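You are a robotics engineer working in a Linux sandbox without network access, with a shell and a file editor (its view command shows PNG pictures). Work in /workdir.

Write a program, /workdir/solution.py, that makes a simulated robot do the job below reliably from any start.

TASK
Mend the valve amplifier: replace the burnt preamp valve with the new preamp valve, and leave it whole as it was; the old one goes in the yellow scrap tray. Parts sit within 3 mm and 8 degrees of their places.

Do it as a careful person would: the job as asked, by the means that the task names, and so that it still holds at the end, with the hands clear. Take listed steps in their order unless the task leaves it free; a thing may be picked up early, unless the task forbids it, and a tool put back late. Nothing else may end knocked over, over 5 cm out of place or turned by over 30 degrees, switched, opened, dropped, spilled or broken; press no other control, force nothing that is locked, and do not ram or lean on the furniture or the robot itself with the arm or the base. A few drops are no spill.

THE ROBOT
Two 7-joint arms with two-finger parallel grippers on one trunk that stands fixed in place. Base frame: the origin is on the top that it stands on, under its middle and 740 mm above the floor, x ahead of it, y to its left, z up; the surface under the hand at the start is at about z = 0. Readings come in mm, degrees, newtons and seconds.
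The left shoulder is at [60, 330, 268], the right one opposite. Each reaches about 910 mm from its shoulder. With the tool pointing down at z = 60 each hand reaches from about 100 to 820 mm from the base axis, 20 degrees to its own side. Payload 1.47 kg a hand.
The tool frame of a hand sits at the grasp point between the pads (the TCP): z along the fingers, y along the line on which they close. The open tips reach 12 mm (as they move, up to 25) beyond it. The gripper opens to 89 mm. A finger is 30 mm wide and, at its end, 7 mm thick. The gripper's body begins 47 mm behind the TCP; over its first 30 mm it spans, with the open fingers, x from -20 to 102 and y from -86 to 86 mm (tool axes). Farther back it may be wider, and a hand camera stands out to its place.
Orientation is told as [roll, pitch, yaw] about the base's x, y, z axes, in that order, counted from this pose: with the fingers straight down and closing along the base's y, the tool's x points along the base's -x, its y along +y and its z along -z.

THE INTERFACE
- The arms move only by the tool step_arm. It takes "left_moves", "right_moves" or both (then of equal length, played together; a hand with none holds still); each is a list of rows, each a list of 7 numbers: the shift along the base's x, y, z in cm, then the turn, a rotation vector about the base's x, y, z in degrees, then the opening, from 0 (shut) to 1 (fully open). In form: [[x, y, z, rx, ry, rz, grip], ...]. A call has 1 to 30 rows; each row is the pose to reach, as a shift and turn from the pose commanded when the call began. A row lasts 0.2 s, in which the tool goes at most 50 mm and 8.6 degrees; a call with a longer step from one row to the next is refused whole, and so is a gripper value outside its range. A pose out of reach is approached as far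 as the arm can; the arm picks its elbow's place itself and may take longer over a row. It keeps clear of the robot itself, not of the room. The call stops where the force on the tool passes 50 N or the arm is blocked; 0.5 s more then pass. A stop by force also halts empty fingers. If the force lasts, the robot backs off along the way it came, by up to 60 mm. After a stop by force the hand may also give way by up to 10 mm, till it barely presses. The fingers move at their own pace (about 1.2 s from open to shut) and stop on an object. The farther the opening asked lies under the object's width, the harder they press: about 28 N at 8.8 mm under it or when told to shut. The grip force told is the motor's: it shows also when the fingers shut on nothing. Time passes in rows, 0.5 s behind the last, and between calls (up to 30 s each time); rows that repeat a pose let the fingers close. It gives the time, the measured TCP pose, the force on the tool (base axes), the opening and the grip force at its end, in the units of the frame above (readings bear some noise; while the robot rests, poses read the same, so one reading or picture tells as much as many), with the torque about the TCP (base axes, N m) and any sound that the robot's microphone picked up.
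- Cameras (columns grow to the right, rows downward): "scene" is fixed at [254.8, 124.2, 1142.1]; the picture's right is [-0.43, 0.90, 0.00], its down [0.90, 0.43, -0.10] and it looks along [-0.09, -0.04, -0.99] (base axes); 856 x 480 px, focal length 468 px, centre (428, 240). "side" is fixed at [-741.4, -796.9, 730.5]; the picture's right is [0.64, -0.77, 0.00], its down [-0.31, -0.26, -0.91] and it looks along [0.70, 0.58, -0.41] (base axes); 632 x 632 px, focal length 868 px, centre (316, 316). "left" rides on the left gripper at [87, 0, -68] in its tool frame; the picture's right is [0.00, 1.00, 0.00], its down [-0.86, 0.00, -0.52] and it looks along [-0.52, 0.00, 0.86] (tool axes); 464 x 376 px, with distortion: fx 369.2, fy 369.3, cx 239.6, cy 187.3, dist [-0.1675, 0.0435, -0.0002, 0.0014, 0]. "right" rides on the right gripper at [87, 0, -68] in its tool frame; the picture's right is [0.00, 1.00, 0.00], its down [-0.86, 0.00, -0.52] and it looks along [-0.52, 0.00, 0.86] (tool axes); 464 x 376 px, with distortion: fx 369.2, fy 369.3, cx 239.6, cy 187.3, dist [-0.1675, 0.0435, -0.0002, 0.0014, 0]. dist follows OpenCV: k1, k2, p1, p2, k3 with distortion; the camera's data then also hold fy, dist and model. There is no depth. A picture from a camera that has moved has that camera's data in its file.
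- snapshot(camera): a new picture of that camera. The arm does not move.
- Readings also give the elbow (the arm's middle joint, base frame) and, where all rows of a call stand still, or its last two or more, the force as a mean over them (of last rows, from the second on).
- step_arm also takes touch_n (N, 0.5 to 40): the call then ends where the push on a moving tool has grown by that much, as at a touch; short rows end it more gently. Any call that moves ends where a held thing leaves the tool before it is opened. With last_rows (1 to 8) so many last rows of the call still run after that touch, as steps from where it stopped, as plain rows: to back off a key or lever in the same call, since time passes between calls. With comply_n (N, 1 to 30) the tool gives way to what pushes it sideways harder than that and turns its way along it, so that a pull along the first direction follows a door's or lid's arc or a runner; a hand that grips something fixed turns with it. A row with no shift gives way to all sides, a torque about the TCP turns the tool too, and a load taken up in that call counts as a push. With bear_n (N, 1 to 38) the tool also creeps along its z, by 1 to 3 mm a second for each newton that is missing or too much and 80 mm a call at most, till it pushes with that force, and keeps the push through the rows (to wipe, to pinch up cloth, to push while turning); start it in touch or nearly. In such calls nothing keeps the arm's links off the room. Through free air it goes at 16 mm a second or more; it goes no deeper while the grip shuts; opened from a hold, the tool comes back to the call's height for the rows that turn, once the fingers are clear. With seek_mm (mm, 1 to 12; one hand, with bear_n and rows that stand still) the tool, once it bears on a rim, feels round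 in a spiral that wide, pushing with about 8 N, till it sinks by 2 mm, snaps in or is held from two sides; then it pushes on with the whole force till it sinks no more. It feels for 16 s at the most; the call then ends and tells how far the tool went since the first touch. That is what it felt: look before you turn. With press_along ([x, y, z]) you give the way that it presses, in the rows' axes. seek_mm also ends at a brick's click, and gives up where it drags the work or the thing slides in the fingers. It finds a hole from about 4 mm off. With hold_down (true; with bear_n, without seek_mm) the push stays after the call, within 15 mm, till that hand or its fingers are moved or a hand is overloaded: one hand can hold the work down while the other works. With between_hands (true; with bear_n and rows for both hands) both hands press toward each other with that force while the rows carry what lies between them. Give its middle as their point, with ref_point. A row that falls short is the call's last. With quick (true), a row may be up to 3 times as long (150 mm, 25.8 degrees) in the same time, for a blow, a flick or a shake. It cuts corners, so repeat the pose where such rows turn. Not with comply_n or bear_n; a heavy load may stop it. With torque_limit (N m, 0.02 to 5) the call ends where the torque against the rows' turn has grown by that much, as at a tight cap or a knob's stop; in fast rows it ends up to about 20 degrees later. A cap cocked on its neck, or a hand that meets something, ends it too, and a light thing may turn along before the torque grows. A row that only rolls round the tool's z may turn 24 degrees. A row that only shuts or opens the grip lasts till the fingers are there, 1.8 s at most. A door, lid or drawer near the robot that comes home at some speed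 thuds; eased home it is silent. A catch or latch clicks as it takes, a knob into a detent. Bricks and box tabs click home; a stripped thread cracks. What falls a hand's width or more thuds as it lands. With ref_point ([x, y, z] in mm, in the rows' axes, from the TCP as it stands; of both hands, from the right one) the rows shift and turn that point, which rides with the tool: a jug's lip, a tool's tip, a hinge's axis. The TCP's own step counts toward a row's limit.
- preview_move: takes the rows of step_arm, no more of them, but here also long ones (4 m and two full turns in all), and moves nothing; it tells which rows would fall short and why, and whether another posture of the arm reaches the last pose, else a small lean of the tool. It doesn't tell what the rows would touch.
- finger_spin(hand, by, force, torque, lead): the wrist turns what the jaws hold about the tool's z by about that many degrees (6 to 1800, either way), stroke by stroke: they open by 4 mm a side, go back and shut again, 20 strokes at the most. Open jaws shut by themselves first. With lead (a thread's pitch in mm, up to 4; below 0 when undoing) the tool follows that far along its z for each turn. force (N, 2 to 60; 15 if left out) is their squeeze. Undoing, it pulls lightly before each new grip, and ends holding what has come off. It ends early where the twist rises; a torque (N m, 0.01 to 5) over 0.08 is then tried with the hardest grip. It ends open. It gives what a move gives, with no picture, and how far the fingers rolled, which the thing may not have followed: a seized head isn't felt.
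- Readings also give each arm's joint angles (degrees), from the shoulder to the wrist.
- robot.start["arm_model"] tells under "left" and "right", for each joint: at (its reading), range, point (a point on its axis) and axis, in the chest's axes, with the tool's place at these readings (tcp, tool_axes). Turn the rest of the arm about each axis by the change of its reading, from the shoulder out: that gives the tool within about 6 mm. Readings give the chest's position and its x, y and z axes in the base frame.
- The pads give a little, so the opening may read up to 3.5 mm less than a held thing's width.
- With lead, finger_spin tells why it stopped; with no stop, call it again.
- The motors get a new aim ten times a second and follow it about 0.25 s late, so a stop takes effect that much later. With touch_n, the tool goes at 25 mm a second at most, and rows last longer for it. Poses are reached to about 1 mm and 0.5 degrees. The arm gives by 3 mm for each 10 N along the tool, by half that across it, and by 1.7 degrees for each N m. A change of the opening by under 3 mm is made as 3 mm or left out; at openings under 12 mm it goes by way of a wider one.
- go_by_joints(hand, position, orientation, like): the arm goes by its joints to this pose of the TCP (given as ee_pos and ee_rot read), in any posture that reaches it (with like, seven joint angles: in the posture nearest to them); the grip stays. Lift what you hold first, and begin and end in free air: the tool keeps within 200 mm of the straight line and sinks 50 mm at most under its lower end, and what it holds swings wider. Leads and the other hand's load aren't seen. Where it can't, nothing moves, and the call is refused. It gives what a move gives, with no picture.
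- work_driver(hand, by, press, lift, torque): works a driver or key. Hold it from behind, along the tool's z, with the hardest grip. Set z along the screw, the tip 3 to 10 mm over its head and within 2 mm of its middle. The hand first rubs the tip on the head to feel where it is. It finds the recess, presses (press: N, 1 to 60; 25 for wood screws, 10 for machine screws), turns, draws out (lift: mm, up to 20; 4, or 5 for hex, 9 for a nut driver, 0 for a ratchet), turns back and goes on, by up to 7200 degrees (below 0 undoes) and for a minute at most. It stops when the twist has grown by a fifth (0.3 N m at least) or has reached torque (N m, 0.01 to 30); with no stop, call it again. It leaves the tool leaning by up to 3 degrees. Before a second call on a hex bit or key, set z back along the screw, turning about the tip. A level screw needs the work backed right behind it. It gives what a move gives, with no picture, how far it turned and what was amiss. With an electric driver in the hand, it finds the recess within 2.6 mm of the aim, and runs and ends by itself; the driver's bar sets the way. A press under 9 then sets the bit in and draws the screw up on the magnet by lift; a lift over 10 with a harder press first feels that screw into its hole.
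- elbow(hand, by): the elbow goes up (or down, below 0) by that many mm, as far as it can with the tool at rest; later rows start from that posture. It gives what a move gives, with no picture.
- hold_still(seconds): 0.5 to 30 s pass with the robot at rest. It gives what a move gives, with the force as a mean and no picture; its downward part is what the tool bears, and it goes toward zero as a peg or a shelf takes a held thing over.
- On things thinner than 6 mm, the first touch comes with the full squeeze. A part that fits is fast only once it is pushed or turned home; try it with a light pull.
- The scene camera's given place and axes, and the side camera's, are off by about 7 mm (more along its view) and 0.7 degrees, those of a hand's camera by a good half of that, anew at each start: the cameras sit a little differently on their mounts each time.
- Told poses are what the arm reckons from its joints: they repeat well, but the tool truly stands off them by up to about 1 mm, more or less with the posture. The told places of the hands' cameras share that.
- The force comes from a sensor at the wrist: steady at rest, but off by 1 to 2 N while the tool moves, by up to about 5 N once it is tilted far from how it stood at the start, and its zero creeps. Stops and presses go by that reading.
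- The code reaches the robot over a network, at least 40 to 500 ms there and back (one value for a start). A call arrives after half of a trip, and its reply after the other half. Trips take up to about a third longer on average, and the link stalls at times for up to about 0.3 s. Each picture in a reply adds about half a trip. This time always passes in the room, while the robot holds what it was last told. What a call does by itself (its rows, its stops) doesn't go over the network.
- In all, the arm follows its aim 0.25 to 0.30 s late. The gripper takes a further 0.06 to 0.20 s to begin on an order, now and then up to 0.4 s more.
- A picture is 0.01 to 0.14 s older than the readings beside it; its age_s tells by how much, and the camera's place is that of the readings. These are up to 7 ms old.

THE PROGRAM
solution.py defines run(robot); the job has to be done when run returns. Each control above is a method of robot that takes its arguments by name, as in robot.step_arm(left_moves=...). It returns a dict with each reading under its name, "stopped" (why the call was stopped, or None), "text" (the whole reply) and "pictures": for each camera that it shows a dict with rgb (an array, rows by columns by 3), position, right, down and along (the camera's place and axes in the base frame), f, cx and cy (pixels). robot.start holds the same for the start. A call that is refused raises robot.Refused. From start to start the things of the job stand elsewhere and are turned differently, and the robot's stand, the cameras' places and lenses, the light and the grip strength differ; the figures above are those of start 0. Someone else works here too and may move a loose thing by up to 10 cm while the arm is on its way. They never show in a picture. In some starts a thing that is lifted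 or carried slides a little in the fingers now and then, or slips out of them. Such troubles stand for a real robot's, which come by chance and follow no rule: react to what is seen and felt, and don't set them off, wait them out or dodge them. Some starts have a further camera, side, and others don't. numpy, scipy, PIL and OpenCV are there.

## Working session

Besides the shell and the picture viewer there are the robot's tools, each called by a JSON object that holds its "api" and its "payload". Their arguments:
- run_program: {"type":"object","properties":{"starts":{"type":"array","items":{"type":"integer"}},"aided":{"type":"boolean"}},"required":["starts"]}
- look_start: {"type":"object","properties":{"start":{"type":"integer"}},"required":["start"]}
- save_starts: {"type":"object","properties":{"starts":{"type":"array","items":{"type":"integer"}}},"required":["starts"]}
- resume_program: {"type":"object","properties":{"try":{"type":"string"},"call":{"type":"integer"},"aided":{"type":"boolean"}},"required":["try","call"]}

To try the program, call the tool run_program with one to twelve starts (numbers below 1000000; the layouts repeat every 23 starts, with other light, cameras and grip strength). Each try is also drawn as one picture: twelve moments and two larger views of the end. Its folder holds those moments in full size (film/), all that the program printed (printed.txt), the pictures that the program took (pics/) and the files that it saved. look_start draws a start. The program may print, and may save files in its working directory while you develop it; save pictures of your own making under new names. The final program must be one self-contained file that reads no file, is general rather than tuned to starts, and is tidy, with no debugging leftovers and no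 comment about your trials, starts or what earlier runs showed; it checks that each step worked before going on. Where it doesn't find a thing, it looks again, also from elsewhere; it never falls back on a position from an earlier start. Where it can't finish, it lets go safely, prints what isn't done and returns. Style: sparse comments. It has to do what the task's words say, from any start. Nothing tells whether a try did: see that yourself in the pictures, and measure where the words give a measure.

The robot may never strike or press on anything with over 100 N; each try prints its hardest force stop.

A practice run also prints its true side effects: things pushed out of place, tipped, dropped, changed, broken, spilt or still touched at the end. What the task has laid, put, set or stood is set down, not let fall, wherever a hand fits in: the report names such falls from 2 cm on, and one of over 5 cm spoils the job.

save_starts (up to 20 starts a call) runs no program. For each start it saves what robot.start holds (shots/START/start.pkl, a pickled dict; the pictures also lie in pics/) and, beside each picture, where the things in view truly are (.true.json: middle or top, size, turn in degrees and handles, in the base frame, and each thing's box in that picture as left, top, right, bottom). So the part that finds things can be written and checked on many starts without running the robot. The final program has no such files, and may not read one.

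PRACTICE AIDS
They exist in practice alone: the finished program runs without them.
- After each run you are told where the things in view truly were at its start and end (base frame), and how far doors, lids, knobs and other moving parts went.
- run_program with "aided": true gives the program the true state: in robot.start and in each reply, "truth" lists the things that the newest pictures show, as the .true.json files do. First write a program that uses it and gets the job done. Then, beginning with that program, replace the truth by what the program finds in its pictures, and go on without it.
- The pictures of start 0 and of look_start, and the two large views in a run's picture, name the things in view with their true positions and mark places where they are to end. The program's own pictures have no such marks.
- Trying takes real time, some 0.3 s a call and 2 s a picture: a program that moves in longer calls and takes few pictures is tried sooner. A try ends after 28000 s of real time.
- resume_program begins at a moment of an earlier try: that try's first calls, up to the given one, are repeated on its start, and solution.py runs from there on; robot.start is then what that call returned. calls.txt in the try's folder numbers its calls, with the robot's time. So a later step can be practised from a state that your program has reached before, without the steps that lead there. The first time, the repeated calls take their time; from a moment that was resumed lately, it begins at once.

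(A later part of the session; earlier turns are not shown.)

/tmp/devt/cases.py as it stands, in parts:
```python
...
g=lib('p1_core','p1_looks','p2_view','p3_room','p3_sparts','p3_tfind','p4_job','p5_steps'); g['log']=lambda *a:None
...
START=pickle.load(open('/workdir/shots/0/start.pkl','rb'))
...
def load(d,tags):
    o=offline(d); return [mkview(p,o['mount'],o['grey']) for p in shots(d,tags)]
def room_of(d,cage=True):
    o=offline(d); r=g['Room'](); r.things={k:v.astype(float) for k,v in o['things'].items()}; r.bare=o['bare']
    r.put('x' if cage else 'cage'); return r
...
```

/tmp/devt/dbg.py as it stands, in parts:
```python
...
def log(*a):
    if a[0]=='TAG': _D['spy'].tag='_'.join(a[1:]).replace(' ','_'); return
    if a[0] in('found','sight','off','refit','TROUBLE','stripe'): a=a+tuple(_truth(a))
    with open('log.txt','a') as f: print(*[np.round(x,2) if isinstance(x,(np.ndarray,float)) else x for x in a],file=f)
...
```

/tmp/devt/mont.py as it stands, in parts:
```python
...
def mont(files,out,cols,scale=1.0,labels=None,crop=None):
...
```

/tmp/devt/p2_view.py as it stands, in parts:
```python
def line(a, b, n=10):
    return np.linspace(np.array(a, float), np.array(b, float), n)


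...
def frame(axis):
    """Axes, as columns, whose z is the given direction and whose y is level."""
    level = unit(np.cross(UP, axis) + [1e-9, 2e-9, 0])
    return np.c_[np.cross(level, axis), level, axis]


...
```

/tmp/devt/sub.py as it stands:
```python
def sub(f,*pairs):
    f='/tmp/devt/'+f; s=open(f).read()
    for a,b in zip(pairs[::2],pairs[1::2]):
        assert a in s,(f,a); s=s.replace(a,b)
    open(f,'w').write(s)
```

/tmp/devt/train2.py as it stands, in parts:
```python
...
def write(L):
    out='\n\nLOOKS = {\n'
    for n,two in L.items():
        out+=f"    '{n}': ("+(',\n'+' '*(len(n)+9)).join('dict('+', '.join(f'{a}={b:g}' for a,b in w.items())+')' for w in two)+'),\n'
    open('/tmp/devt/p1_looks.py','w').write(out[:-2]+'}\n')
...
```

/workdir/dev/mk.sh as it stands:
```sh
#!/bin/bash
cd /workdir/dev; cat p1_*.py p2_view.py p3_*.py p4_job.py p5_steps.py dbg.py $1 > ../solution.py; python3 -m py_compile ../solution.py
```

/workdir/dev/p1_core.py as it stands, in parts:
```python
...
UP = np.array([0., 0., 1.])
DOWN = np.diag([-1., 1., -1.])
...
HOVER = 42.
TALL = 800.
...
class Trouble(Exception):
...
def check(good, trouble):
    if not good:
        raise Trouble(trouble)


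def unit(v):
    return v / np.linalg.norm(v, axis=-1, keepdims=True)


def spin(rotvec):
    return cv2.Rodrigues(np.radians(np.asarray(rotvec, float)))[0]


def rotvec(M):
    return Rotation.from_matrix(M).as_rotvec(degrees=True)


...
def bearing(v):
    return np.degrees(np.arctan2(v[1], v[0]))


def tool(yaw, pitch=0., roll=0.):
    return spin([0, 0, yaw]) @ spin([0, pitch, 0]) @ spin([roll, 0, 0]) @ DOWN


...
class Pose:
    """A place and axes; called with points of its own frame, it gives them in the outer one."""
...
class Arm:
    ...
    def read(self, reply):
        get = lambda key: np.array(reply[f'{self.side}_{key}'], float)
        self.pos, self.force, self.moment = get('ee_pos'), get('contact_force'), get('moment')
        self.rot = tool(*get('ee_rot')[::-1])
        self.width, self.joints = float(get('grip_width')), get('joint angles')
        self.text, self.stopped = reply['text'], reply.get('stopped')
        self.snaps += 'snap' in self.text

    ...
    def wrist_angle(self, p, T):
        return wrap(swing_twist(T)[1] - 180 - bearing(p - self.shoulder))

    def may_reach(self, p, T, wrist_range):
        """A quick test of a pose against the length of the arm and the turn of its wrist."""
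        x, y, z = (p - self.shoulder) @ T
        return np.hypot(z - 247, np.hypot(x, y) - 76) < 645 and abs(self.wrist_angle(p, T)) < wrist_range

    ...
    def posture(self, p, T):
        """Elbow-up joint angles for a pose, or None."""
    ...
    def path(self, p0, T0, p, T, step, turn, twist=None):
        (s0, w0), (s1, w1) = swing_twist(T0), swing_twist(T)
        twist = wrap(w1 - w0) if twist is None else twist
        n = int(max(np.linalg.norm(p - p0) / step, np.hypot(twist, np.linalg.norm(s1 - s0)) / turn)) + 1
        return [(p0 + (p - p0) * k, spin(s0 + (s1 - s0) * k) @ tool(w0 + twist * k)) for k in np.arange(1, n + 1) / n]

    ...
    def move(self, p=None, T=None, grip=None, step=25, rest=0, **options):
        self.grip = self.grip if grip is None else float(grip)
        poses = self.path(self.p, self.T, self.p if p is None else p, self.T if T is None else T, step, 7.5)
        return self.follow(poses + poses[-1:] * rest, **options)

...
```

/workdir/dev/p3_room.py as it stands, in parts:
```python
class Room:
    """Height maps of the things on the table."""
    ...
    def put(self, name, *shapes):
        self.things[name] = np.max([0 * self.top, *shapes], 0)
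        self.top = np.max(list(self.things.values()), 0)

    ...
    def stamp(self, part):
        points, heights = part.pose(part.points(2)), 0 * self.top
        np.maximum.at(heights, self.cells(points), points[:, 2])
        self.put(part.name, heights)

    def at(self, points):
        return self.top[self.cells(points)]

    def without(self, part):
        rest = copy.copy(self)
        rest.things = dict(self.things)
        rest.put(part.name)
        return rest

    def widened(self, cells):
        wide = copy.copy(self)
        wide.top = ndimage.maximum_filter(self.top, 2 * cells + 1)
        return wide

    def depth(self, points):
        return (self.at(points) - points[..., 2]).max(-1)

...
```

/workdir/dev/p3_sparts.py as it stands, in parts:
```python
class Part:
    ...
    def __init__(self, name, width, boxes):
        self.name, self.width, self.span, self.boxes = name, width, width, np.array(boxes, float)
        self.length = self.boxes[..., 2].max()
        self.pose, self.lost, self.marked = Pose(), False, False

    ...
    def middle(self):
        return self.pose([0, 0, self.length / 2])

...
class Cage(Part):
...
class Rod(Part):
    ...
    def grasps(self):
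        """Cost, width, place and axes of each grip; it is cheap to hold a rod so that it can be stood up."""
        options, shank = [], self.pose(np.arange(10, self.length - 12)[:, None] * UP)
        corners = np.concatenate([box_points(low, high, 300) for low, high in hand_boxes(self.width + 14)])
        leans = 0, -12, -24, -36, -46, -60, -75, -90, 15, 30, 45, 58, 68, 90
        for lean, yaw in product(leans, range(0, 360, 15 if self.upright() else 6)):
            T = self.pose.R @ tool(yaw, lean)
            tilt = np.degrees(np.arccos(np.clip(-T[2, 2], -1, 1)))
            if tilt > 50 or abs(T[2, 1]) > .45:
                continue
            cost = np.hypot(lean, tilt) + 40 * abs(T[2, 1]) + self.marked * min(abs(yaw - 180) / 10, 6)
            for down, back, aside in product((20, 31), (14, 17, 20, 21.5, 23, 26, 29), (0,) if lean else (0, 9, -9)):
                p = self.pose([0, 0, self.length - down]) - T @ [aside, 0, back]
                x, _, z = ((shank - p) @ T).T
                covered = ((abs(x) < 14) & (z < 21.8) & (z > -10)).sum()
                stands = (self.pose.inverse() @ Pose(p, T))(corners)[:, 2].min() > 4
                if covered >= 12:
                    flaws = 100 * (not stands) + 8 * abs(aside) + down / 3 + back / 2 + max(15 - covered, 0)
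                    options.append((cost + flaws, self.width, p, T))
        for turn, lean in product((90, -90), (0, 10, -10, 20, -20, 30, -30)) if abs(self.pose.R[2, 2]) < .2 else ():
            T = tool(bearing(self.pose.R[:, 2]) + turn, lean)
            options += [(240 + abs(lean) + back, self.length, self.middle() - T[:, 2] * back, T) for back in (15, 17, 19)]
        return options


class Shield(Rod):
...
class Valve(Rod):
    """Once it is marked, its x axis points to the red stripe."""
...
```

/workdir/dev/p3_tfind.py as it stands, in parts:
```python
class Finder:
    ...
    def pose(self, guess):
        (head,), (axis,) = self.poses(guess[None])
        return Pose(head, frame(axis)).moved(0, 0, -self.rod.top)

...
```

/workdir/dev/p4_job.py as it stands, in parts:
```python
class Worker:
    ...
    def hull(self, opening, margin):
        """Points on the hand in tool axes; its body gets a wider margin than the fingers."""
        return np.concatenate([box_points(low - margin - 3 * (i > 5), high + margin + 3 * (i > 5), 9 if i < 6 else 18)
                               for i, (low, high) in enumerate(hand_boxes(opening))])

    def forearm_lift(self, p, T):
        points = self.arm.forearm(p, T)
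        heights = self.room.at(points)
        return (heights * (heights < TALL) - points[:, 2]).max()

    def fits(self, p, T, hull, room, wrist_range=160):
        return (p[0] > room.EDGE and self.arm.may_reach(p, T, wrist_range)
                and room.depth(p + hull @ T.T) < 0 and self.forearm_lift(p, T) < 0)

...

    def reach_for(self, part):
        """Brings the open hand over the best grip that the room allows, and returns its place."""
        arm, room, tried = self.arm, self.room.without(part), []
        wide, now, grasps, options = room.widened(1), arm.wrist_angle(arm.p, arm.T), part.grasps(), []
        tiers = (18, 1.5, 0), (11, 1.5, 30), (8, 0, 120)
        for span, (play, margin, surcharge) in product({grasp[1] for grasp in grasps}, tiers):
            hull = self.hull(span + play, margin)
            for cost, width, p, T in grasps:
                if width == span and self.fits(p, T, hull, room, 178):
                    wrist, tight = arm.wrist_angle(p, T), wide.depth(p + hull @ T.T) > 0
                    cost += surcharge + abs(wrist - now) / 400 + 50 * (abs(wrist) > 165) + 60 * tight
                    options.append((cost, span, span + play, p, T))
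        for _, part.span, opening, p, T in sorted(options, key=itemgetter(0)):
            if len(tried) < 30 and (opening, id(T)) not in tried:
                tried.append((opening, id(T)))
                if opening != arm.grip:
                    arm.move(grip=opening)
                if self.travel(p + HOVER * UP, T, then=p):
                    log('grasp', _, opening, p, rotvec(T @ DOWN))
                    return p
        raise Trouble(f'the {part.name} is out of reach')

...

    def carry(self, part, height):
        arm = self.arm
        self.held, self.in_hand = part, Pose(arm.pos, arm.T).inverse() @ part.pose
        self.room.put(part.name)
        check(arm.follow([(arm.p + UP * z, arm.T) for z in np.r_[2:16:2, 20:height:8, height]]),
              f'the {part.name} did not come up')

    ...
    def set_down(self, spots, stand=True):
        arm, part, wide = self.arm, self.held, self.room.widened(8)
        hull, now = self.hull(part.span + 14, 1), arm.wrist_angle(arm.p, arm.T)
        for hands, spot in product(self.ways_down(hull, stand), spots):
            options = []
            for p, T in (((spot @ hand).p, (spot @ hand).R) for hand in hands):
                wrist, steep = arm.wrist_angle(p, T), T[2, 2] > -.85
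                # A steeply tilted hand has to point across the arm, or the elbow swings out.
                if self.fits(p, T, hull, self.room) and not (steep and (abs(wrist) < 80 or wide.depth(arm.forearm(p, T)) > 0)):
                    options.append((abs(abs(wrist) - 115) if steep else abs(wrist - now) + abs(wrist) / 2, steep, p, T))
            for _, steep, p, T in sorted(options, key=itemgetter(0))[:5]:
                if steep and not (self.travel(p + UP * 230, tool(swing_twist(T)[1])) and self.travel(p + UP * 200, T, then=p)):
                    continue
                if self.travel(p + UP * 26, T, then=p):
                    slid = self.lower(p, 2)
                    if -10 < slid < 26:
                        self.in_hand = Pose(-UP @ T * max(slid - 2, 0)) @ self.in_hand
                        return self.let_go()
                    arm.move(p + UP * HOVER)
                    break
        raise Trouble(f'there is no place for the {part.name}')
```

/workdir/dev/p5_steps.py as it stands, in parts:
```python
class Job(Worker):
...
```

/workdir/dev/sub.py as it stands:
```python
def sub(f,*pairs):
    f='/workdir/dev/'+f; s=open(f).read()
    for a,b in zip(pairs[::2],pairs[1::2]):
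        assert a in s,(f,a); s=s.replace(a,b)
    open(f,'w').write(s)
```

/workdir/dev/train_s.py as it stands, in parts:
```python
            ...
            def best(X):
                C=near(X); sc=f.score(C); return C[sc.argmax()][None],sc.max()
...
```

```bash
cd /workdir/dev; cat t_reach.py | cut -c1-220; cat t_opt.py | cut -c1-220 | head -40
```

```text
from cases import *
globals().update({k:v for k,v in g.items() if k!='log'})
import collections,time
def mk(d,cage=True):
    job=Job(types.SimpleNamespace(start=START)); job.room=room_of(d,cage); return job
def why(job,part,extra=18):
    arm,room=job.arm,job.room.without(part); hull=job.hull(part.width+extra,1.5); c=collections.Counter(); best=[]
    for cost,span,p,T in part.grasps():
        hull=job.hull(span+extra,1.5)
        pts=p+hull@T.T; dep=room.at(pts)-pts[:,2]; i=dep.argmax()
        r=(int(not arm.may_reach(p,T,165)), int(room.depth(pts)>=0), int(job.forearm_lift(p,T)>=0))
        c[r]+=1
        best.append((sum(r),float(max(round(dep.max(),1),0)),round(cost),r,hull[i].round().tolist(),pts[i].round().tolist(),round(job.forearm_lift(p,T)),round(arm.wrist_angle(p,T)),rotvec(T@DOWN).round().tolist(),p.round
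    print(extra,dict(c))
    for b in sorted(best,key=lambda b:b[:3])[:2]: print('  ',b)
if __name__=='__main__':
  ims=[]
  for d,part,X in [('019_start64',Valve('new valve'),[24.1,-217.7,0,185.3,90]),('019_start60',Valve('new valve'),[305,-8,0,171,90]),('019_start62',Valve('new valve'),[345,-275.8,0,287,90]),('019_start63',Valve('new valve
    job=mk(d); f=Finder(part,[],job.room,np.zeros(3)); part.pose=f.pose(np.array(X,float)); print(d,part.name,X); why(job,part); why(job,part,10)
    job.room.stamp(part); im=cv2.applyColorMap(np.uint8(np.clip(np.sqrt(job.room.top)*18,0,255)),cv2.COLORMAP_JET)[::-1,::-1][20:260,130:460]; ims.append(im.copy())
  mont(ims,'/tmp/m1.png',3,1.3)
from cases import *
globals().update({k:v for k,v in g.items() if k!='log'})
import time
def show(d,part,X,n=14):
    job=Job(types.SimpleNamespace(start=START)); job.room=room_of(d,False)
    f=Finder(part,[],job.room,np.zeros(3)); part.pose=f.pose(np.array(X,float)); print(d,part.name,X)
    seen=[]
    job.arm.move=lambda **k: setattr(job.arm,'grip',k['grip'])
    def travel(p,T,then):
        L=part.pose.inverse()@Pose(then,T); seen.append((job.arm.grip,part.span,then.round(1).tolist(),Rotation.from_matrix(T@DOWN).as_euler('xyz',degrees=True).round().tolist(),L.p.round(1).tolist())); return False
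    job.travel=travel; t=time.time()
    try: job.reach_for(part)
    except Trouble: pass
    print(len(seen),'%.1fs'%(time.time()-t))
    for s in seen[:n]: print('  ',s)
if __name__=='__main__':
    show('023_start41',Valve('new valve'),[23.2,-216.5,0,184.9,90],30)
    show('023_start41',Valve('new valve'),[23.2,-218.4,0,188.3,90],10)
    show('023_start28',Valve('new valve'),[112.2,-131.7,0,96,37.3],6)
    show('023_start28',Valve('new valve'),[250,-131.7,0,96,0],3)
    show('023_start28',Shield(),[300,200,0,96,0],3)
    show('023_start28',Shield(),[300,200,0,96,90],3)
```

```bash
cd /workdir/dev; cat > t_mc.py <<'E'
from cases import *
globals().update({k:v for k,v in g.items() if k!='log'})
import time,collections
from multiprocessing import Pool
RUN=['043_start4','043_start1','043_start3','043_start7','043_start9','043_start12']
def setup(d):
    job=Job(types.SimpleNamespace(start=START)); job.room=r=room_of(d,False)
    c=Cage(); y=70 if d[-1] in '34' else 20; c.pose=Pose([290 if y==20 else 255,y+462,0]); r.stamp(c)
    true=copy.copy(r); true.things=dict(r.things)
    true.put('leaflet',ndimage.minimum_filter(r.things['leaflet'],9))
    true.put('board',np.minimum(r.things.get('board',0*r.top),21))
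    return job,true,y
def samples():
    rng=np.random.default_rng(0); out=[]
    for d in RUN:
        job,true,y=setup(d); dist=ndimage.distance_transform_edt(true.top<5)*3
        def gap(m,a,rod):
            pts=m+np.linspace(-1,1,9)[:,None]*(rod.length/2-8)*[np.cos(a),np.sin(a)]
            return ndimage.map_coordinates(dist,((pts-Room.CORNER)/3).T,order=1).min()-rod.width/2
        k=0
        while k<40:
            kind=rng.integers(3); rod=Shield() if kind==0 else Valve('new valve')
            a,b=[((135,y+56),(255,y+200)),((135,y+56),(265,y-352)),((100,y-220),(135,y+56))][kind]
            m=np.array(a)+rng.random()*np.subtract(b,a)+rng.normal(0,45,2); ang=rng.random()*2*np.pi
            if gap(m,ang,rod)<0 or m[0]<-50: continue
            v=np.array([-np.sin(ang),np.cos(ang)]); hit=False
            for s in range(int(rng.exponential(110))):
                if gap(m+v,ang,rod)<0: hit=True; break
                m=m+v
            if hit and rng.random()<.5:
                for s in range(60):
                    o=[(gap(m+v*.7,ang+e,rod),e) for e in (-.04,.04,0)]; gg,e=max(o)
                    if gg<0: break
                    m=m+v*.7; ang+=e
            if m[0]<-50: continue
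            out.append((d,kind,m,ang,hit)); k+=1
    return out
class Found(Exception): pass
def test(s):
    d,kind,m,ang,hit=s; job,true,y=setup(d); rod=Shield() if kind==0 else Valve('new valve')
    ax=np.array([np.cos(ang),np.sin(ang),0]); rod.pose=Pose(np.r_[m,rod.width/2]-ax*rod.length/2,frame(ax))
    job.arm.move=lambda **k: setattr(job.arm,'grip',k['grip']); res=[]
    def travel(p,T,then):
        if job.arm.posture(then,T) is None: return False
        res.append((then,T)); return True
    job.travel=travel
    try: job.reach_for(rod)
    except Trouble: return 'none',0
    p,T=res[0]; dep=true.depth(p+job.hull(job.arm.grip,0)@T.T*1)
    return ('ends' if rod.span>30 else 'side')+str(int(job.arm.grip-rod.span)),dep
if __name__=='__main__':
    f='/tmp/mc.pkl'
    S=pickle.load(open(f,'rb')) if os.path.exists(f) else samples(); pickle.dump(S,open(f,'wb'))
    S=[s for s in S if s[4]] if 'hit' in sys.argv else S
    t=time.time()
    with Pool(2) as p: R=p.map(test,S)
    print(len(S),'%.0fs'%(time.time()-t),sorted(collections.Counter((s[4],r[0]) for s,r in zip(S,R)).items()),'touching',sum(r[1]>0 for r in R))
    ims=[]
    for d in RUN:
        job,true,y=setup(d); im=cv2.resize(cv2.applyColorMap(np.uint8(np.clip(np.sqrt(true.top)*14,0,255)),cv2.COLORMAP_BONE),None,fx=3,fy=3)
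        for s,r in zip(S,R):
            if s[0]==d:
                e=[((s[2]+k*27*np.array([np.cos(s[3]),np.sin(s[3])])-Room.CORNER)[::-1]+1).astype(int) for k in(-1,1)]
                cv2.line(im,tuple(map(int,e[0])),tuple(map(int,e[1])),(255,0,0) if r[0]=='none' else (255,200,0) if r[1]>0 else (0,200,0),6)
        ims.append(im[::-1,::-1][200:800,300:1350].copy())
    mont(ims,'/tmp/m1.png',2,.7)
E
OMP_NUM_THREADS=1 python3 t_mc.py
```

```text
240 58s [((False, 'ends18'), 12), ((False, 'none'), 25), ((False, 'side11'), 4), ((False, 'side18'), 70), ((False, 'side8'), 8), ((True, 'ends11'), 1), ((True, 'ends18'), 15), ((True, 'ends8'), 1), ((True, 'none'), 90), ((True, 'side11'), 1), ((True, 'side18'), 5), ((True, 'side8'), 8)] touching 0
```

View /tmp/m1.png

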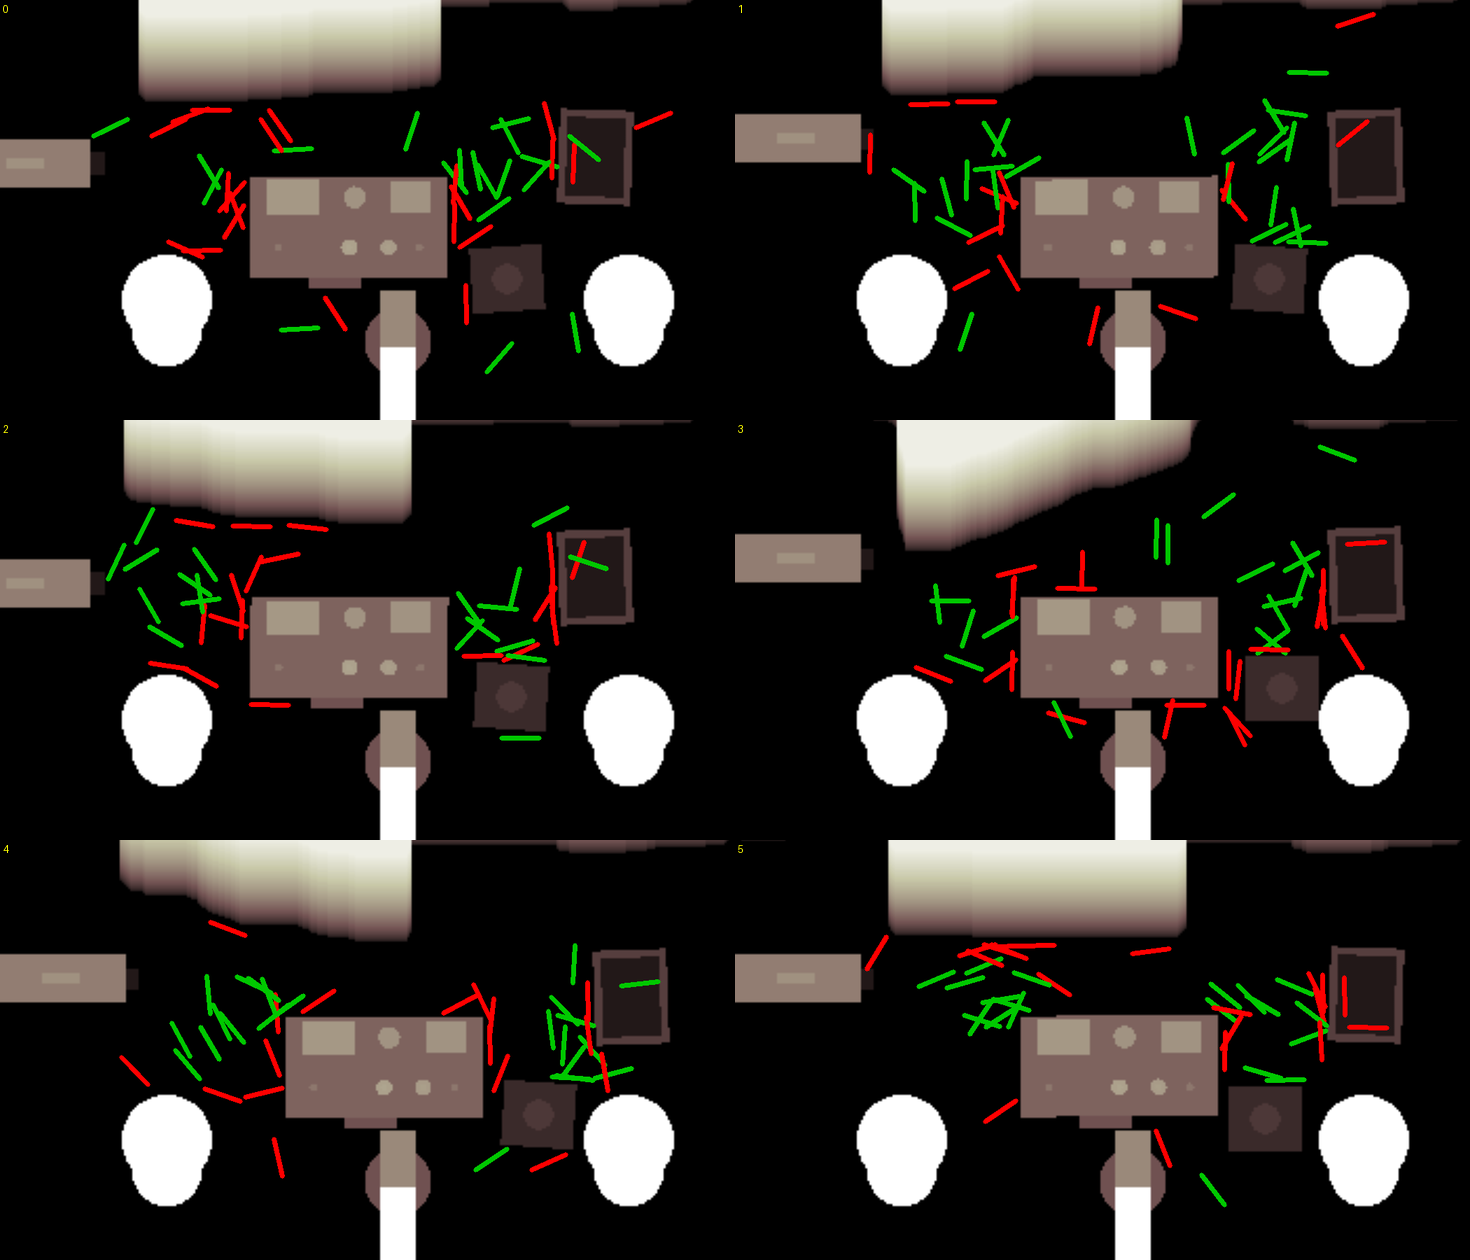

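```bash
cd /workdir/dev; cp -r p*.py old/f/ 2>/dev/null; mkdir -p old/g; cp p*.py old/g/; cat > t_mc2.py <<'E'
from t_mc import *
def rich(rod):
    out=[]; b=bearing(rod.pose.R[:,2]); m=rod.middle(); ax=rod.pose.R[:,2]
    for turn,lean,back,aside in product((90,-90),(0,15,-15,30,-30,45,-45),(15,19),(0,6,-6)):
        T=tool(b+turn,lean); out.append(('ends',rod.length,m-T@[aside,0,back],T,(turn,lean,back,aside)))
    for turn,lean,roll,back,along in product((0,180),(0,20,-20,40,-40),(0,13,-13,26,-26),(16,20),(0,12,-12,24,-24)):
        T=spin(ax*roll)@tool(b+turn,lean); out.append(('side',rod.width,m+ax*along-T[:,2]*back,T,(turn,lean,roll,back,along)))
    return out
def test(s):
    d,kind,m,ang,hit=s; job,true,y=setup(d); rod=Shield() if kind==0 else Valve('new valve')
    ax=np.array([np.cos(ang),np.sin(ang),0]); rod.pose=Pose(np.r_[m,rod.width/2]-ax*rod.length/2,frame(ax))
    H={w:job.hull(w+8,0) for w in(rod.width,rod.length)}; best=(9,)
    for name,w,p,T,par in rich(rod):
        if true.depth(p+H[w]@T.T)>0: continue
        lvl=3 if not job.arm.may_reach(p,T,178) else 2 if job.forearm_lift(p,T)>0 else 1 if job.arm.posture(p,T) is None else 0
        if lvl<best[0]: best=(lvl,name,par)
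        if lvl==0: break
    return best
if __name__=='__main__':
    S=pickle.load(open('/tmp/mc.pkl','rb'))
    with Pool(2) as p: R=p.map(test,S)
    print(collections.Counter(r[:2] for r in R))
    ims=[]
    for d in RUN:
        job,true,y=setup(d); im=cv2.resize(cv2.applyColorMap(np.uint8(np.clip(np.sqrt(true.top)*14,0,255)),cv2.COLORMAP_BONE),None,fx=3,fy=3)
        for s,r in zip(S,R):
            if s[0]==d:
                e=[((s[2]+k*27*np.array([np.cos(s[3]),np.sin(s[3])])-Room.CORNER)[::-1]+1).astype(int) for k in(-1,1)]
                cv2.line(im,tuple(map(int,e[0])),tuple(map(int,e[1])),{9:(255,0,0),3:(255,0,255),2:(0,200,255),1:(255,200,0),0:(0,120,0)}[r[0]],6)
        ims.append(im[::-1,::-1][200:800,300:1350].copy())
    mont(ims,'/tmp/m1.png',2,.7)
E
OMP_NUM_THREADS=1 python3 t_mc2.py
```

```text
Counter({(0, 'ends'): 127, (0, 'side'): 54, (9,): 43, (1, 'side'): 9, (1, 'ends'): 7})
```

View /tmp/m1.png

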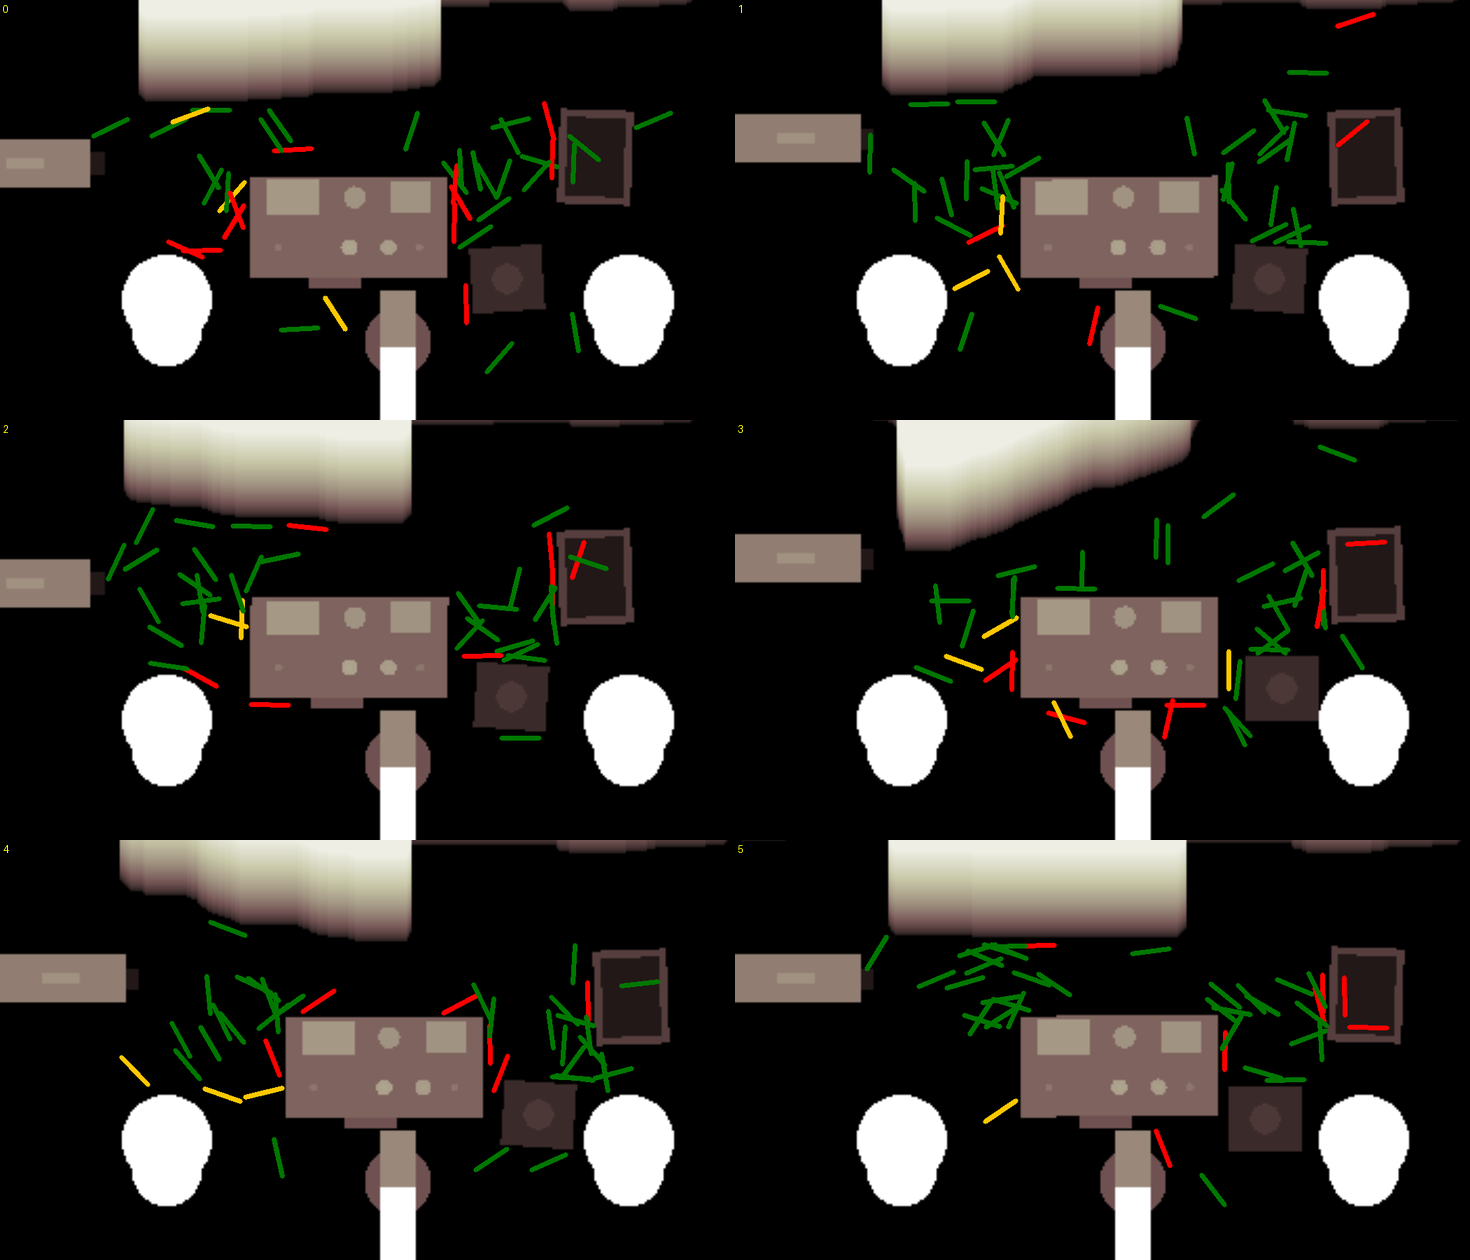

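```bash
cd /workdir/dev; python3 - <<'E'
from sub import sub
sub('p3_sparts.py',"""        for turn, lean in product((90, -90), (0, 10, -10, 20, -20, 30, -30)) if abs(self.pose.R[2, 2]) < .2 else ():
            T = tool(bearing(self.pose.R[:, 2]) + turn, lean)
            options += [(240 + abs(lean) + back, self.length, self.middle() - T[:, 2] * back, T) for back in (15, 17, 19)]
        return options
""","""        return options + (self.rescues() if abs(self.pose.R[2, 2]) < .2 else [])

    def rescues(self):
        \"\"\"Grips that only lift a lying rod out of a tight place: by both ends, or close to one of them.\"\"\"
        axis, options, reach = self.pose.R[:, 2], [], self.shank / 2
        for turn, lean in product((90, -90), range(-45, 46, 15)):
            T = tool(bearing(axis) + turn, lean)
            options += [(240 + abs(lean) + back + 5 * abs(aside), self.length, self.middle() - T @ [aside, 0, back], T)
                        for back, aside in product((15, 17, 19), (0, 5, -5, 9, -9))]
        for turn, lean, roll in product((0, 180), range(-40, 41, 20), range(-26, 27, 13)):
            T = spin(axis * roll) @ tool(bearing(axis) + turn, lean)
            options += [(260 + abs(lean) + abs(roll) + back, self.width, self.pose([0, 0, z]) - T[:, 2] * back, T)
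                        for back, z in product((17, 20), (self.top - self.shank, self.top))]
        return options
""","axis, options, reach = self.pose.R[:, 2], [], self.shank / 2","axis, options = self.pose.R[:, 2], []")
E
OMP_NUM_THREADS=1 python3 t_mc.py
```

```text
240 81s [((False, 'ends11'), 1), ((False, 'ends18'), 13), ((False, 'ends8'), 2), ((False, 'none'), 18), ((False, 'side11'), 4), ((False, 'side18'), 69), ((False, 'side8'), 12), ((True, 'ends11'), 3), ((True, 'ends18'), 36), ((True, 'ends8'), 5), ((True, 'none'), 55), ((True, 'side11'), 2), ((True, 'side18'), 12), ((True, 'side8'), 8)] touching 0
```

```bash
cd /workdir/dev; python3 - <<'E'
from sub import sub
sub('p3_room.py',"""    def depth(self, points):""","""    def without_margins(self):
        lean = copy.copy(self)
        lean.top = np.max([ndimage.minimum_filter(top, 11 if name == 'leaflet' else 3) for name, top in self.things.items()], 0)
        return lean

    def depth(self, points):""")
sub('p4_job.py',"""        tiers = (18, 1.5, 0), (11, 1.5, 30), (8, 0, 120)
        for span, (play, margin, surcharge) in product({grasp[1] for grasp in grasps}, tiers):""","""        tiers = (18, 1.5, room, 0), (11, 1.5, room, 30), (8, 0, room, 120), (8, 0, room.without_margins(), 400)
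        for span, (play, margin, room, surcharge) in product({grasp[1] for grasp in grasps}, tiers):""")
E
OMP_NUM_THREADS=1 python3 t_mc.py
```

```text
240 120s [((False, 'ends11'), 1), ((False, 'ends18'), 13), ((False, 'ends8'), 4), ((False, 'none'), 8), ((False, 'side11'), 4), ((False, 'side18'), 69), ((False, 'side8'), 20), ((True, 'ends11'), 3), ((True, 'ends18'), 36), ((True, 'ends8'), 19), ((True, 'none'), 30), ((True, 'side11'), 2), ((True, 'side18'), 12), ((True, 'side8'), 19)] touching 31
```

View /tmp/m1.png

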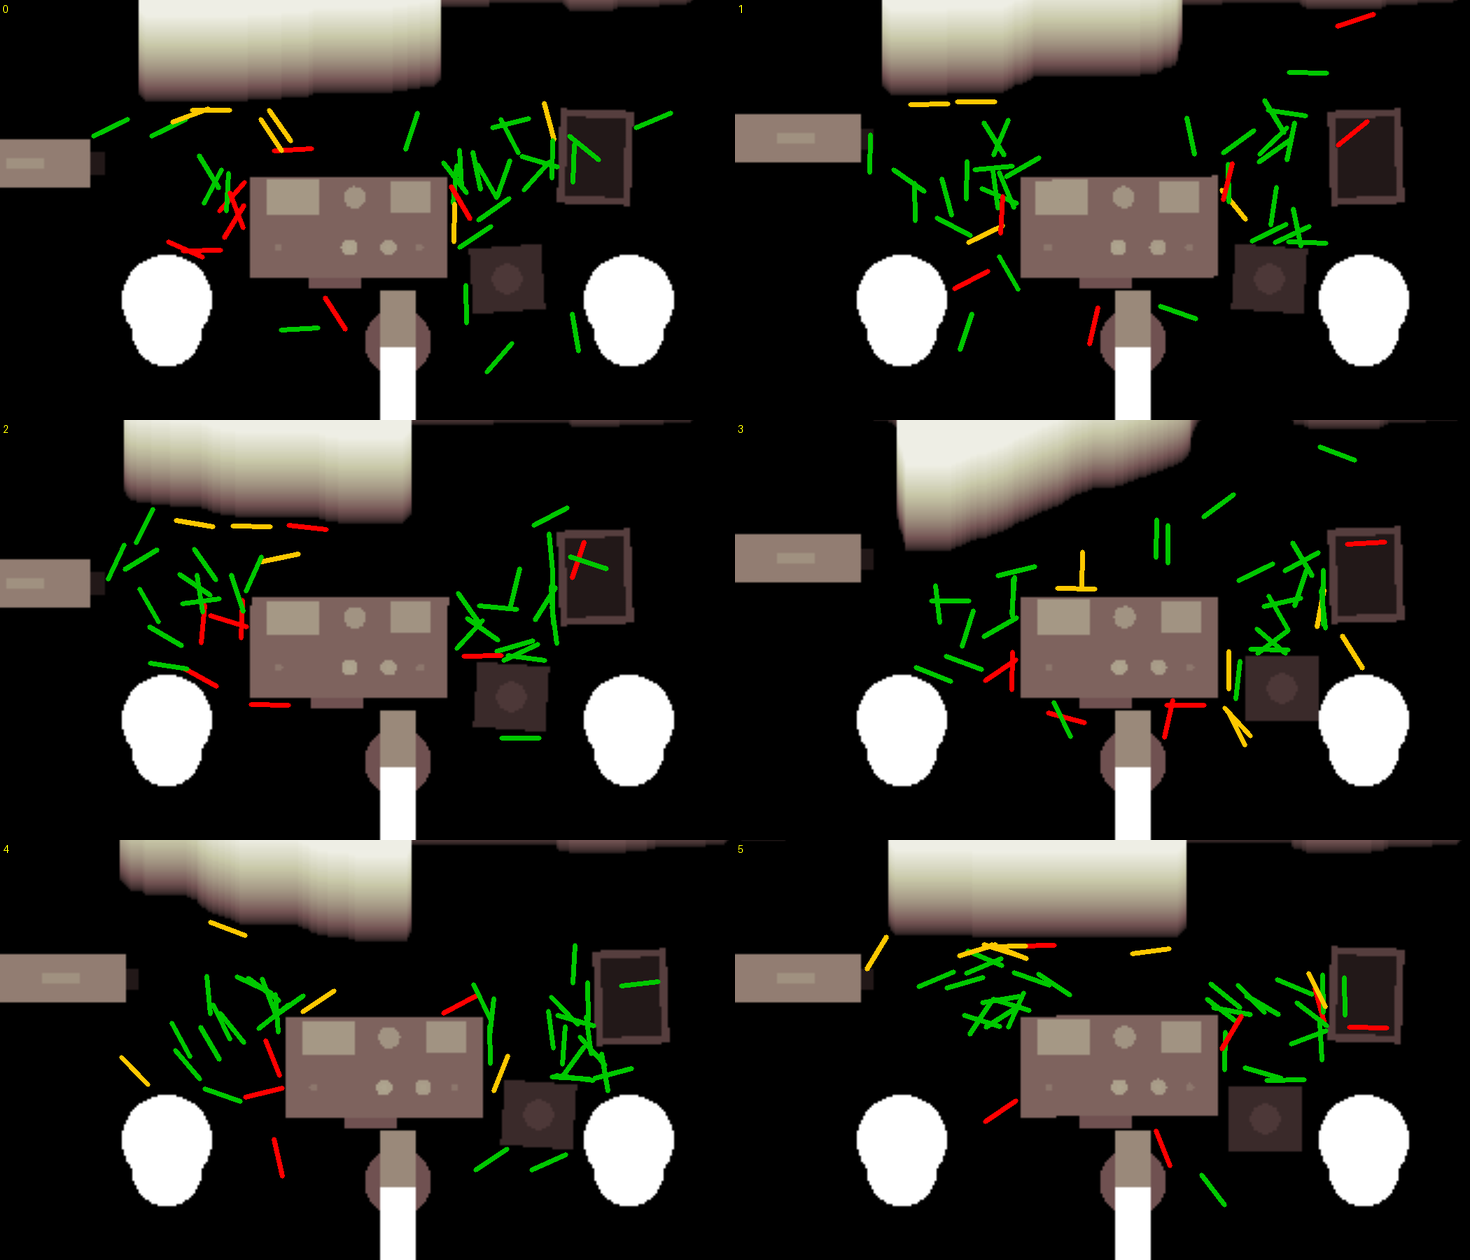

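```bash
cd /workdir/dev; python3 - <<'E'
from sub import sub
import re
s=open('p4_job.py').read()
a=s.index('    def reach_for'); b=s.index('    def carry(')
s=s[:a]+'''    def grip_options(self, part):
        """Cost, width, opening, place, axes and height of approach of each grip that the room allows."""
        arm, room, grasps = self.arm, self.room.without(part), part.grasps()
        wide, now = room.widened(1), arm.wrist_angle(arm.p, arm.T)
        tiers = (18, 1.5, room, 0), (11, 1.5, room, 30), (8, 0, room, 120), (8, 0, room.without_margins(), 400)
        for span, (play, margin, room, surcharge) in product({grasp[1] for grasp in grasps}, tiers):
            hull = self.hull(span + play, margin)
            for cost, width, p, T in grasps:
                if width == span and self.fits(p, T, hull, room, 178):
                    points, wrist = p + hull @ T.T, arm.wrist_angle(p, T)
                    overlap = wide.at(points) - points[:, 2]
                    cost += surcharge + abs(wrist - now) / 400 + 50 * (abs(wrist) > 165) + 30 * np.log1p(6 * (overlap > 0).sum())
                    cost += 200 * sum(np.linalg.norm(p - q) < 8 and (T * R).sum() > 2.9 for q, R in part.misses)
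                    yield cost, span, span + play, p, T, max(HOVER, overlap[overlap < TALL / 2].max() + 8)

    def reach_for(self, part):
        """Brings the open hand over the best grip, and returns its place."""
        tried = []
        for _, part.span, opening, p, T, height in sorted(self.grip_options(part), key=itemgetter(0)):
            if len(tried) < 40 and (opening, id(T)) not in tried:
                tried.append((opening, id(T)))
                if opening != self.arm.grip:
                    self.arm.move(grip=opening)
                if self.travel(p + height * UP, T, then=p):
                    log('grasp', _, opening, p, rotvec(T @ DOWN), height)
                    return p
        part.lost = True
        raise Trouble(f'the {part.name} is out of reach')

    def take_hold(self, part, p, T):
        arm = self.arm
        part.misses.append((p, T))
        arm.move(np.r_[p[:2], arm.p[2]], T, rest=1)
        arm.move(p, step=5, rest=1, touch_n=4)
        check(np.linalg.norm(arm.pos - p) < 4, f'the fingers met something over the {part.name}')
        arm.move(grip=0)
        check(abs(arm.width - part.span) < 3, f'the fingers missed the {part.name}')
        part.misses.clear()

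'''+s[b:]
open('p4_job.py','w').write(s)
sub('p3_sparts.py',"self.pose, self.lost, self.marked = Pose(), False, False","self.pose, self.lost, self.marked, self.misses = Pose(), False, False, []")
sub('p4_job.py',"""                    options.append((abs(abs(wrist) - 115) if steep else abs(wrist - now) + abs(wrist) / 2, steep, p, T))""",
"""                    cost = abs(abs(wrist) - 115) if steep else abs(wrist - now) + abs(wrist) / 2
                    # A rod is easiest to stand up when it lies with its head toward the arm.
                    outward = T @ self.in_hand.R[:, 2] @ unit((p - arm.shoulder) * [1, 1, 0])
                    options.append((cost + 400 * stand * outward, steep, p, T))""")
E
OMP_NUM_THREADS=1 python3 t_mc.py; ./mk.sh hook_drop.py
```

```text
240 116s [((False, 'ends11'), 1), ((False, 'ends18'), 14), ((False, 'ends8'), 4), ((False, 'none'), 7), ((False, 'side11'), 3), ((False, 'side18'), 69), ((False, 'side8'), 21), ((True, 'ends11'), 2), ((True, 'ends18'), 36), ((True, 'ends8'), 20), ((True, 'none'), 30), ((True, 'side11'), 2), ((True, 'side18'), 12), ((True, 'side8'), 19)] touching 22
```

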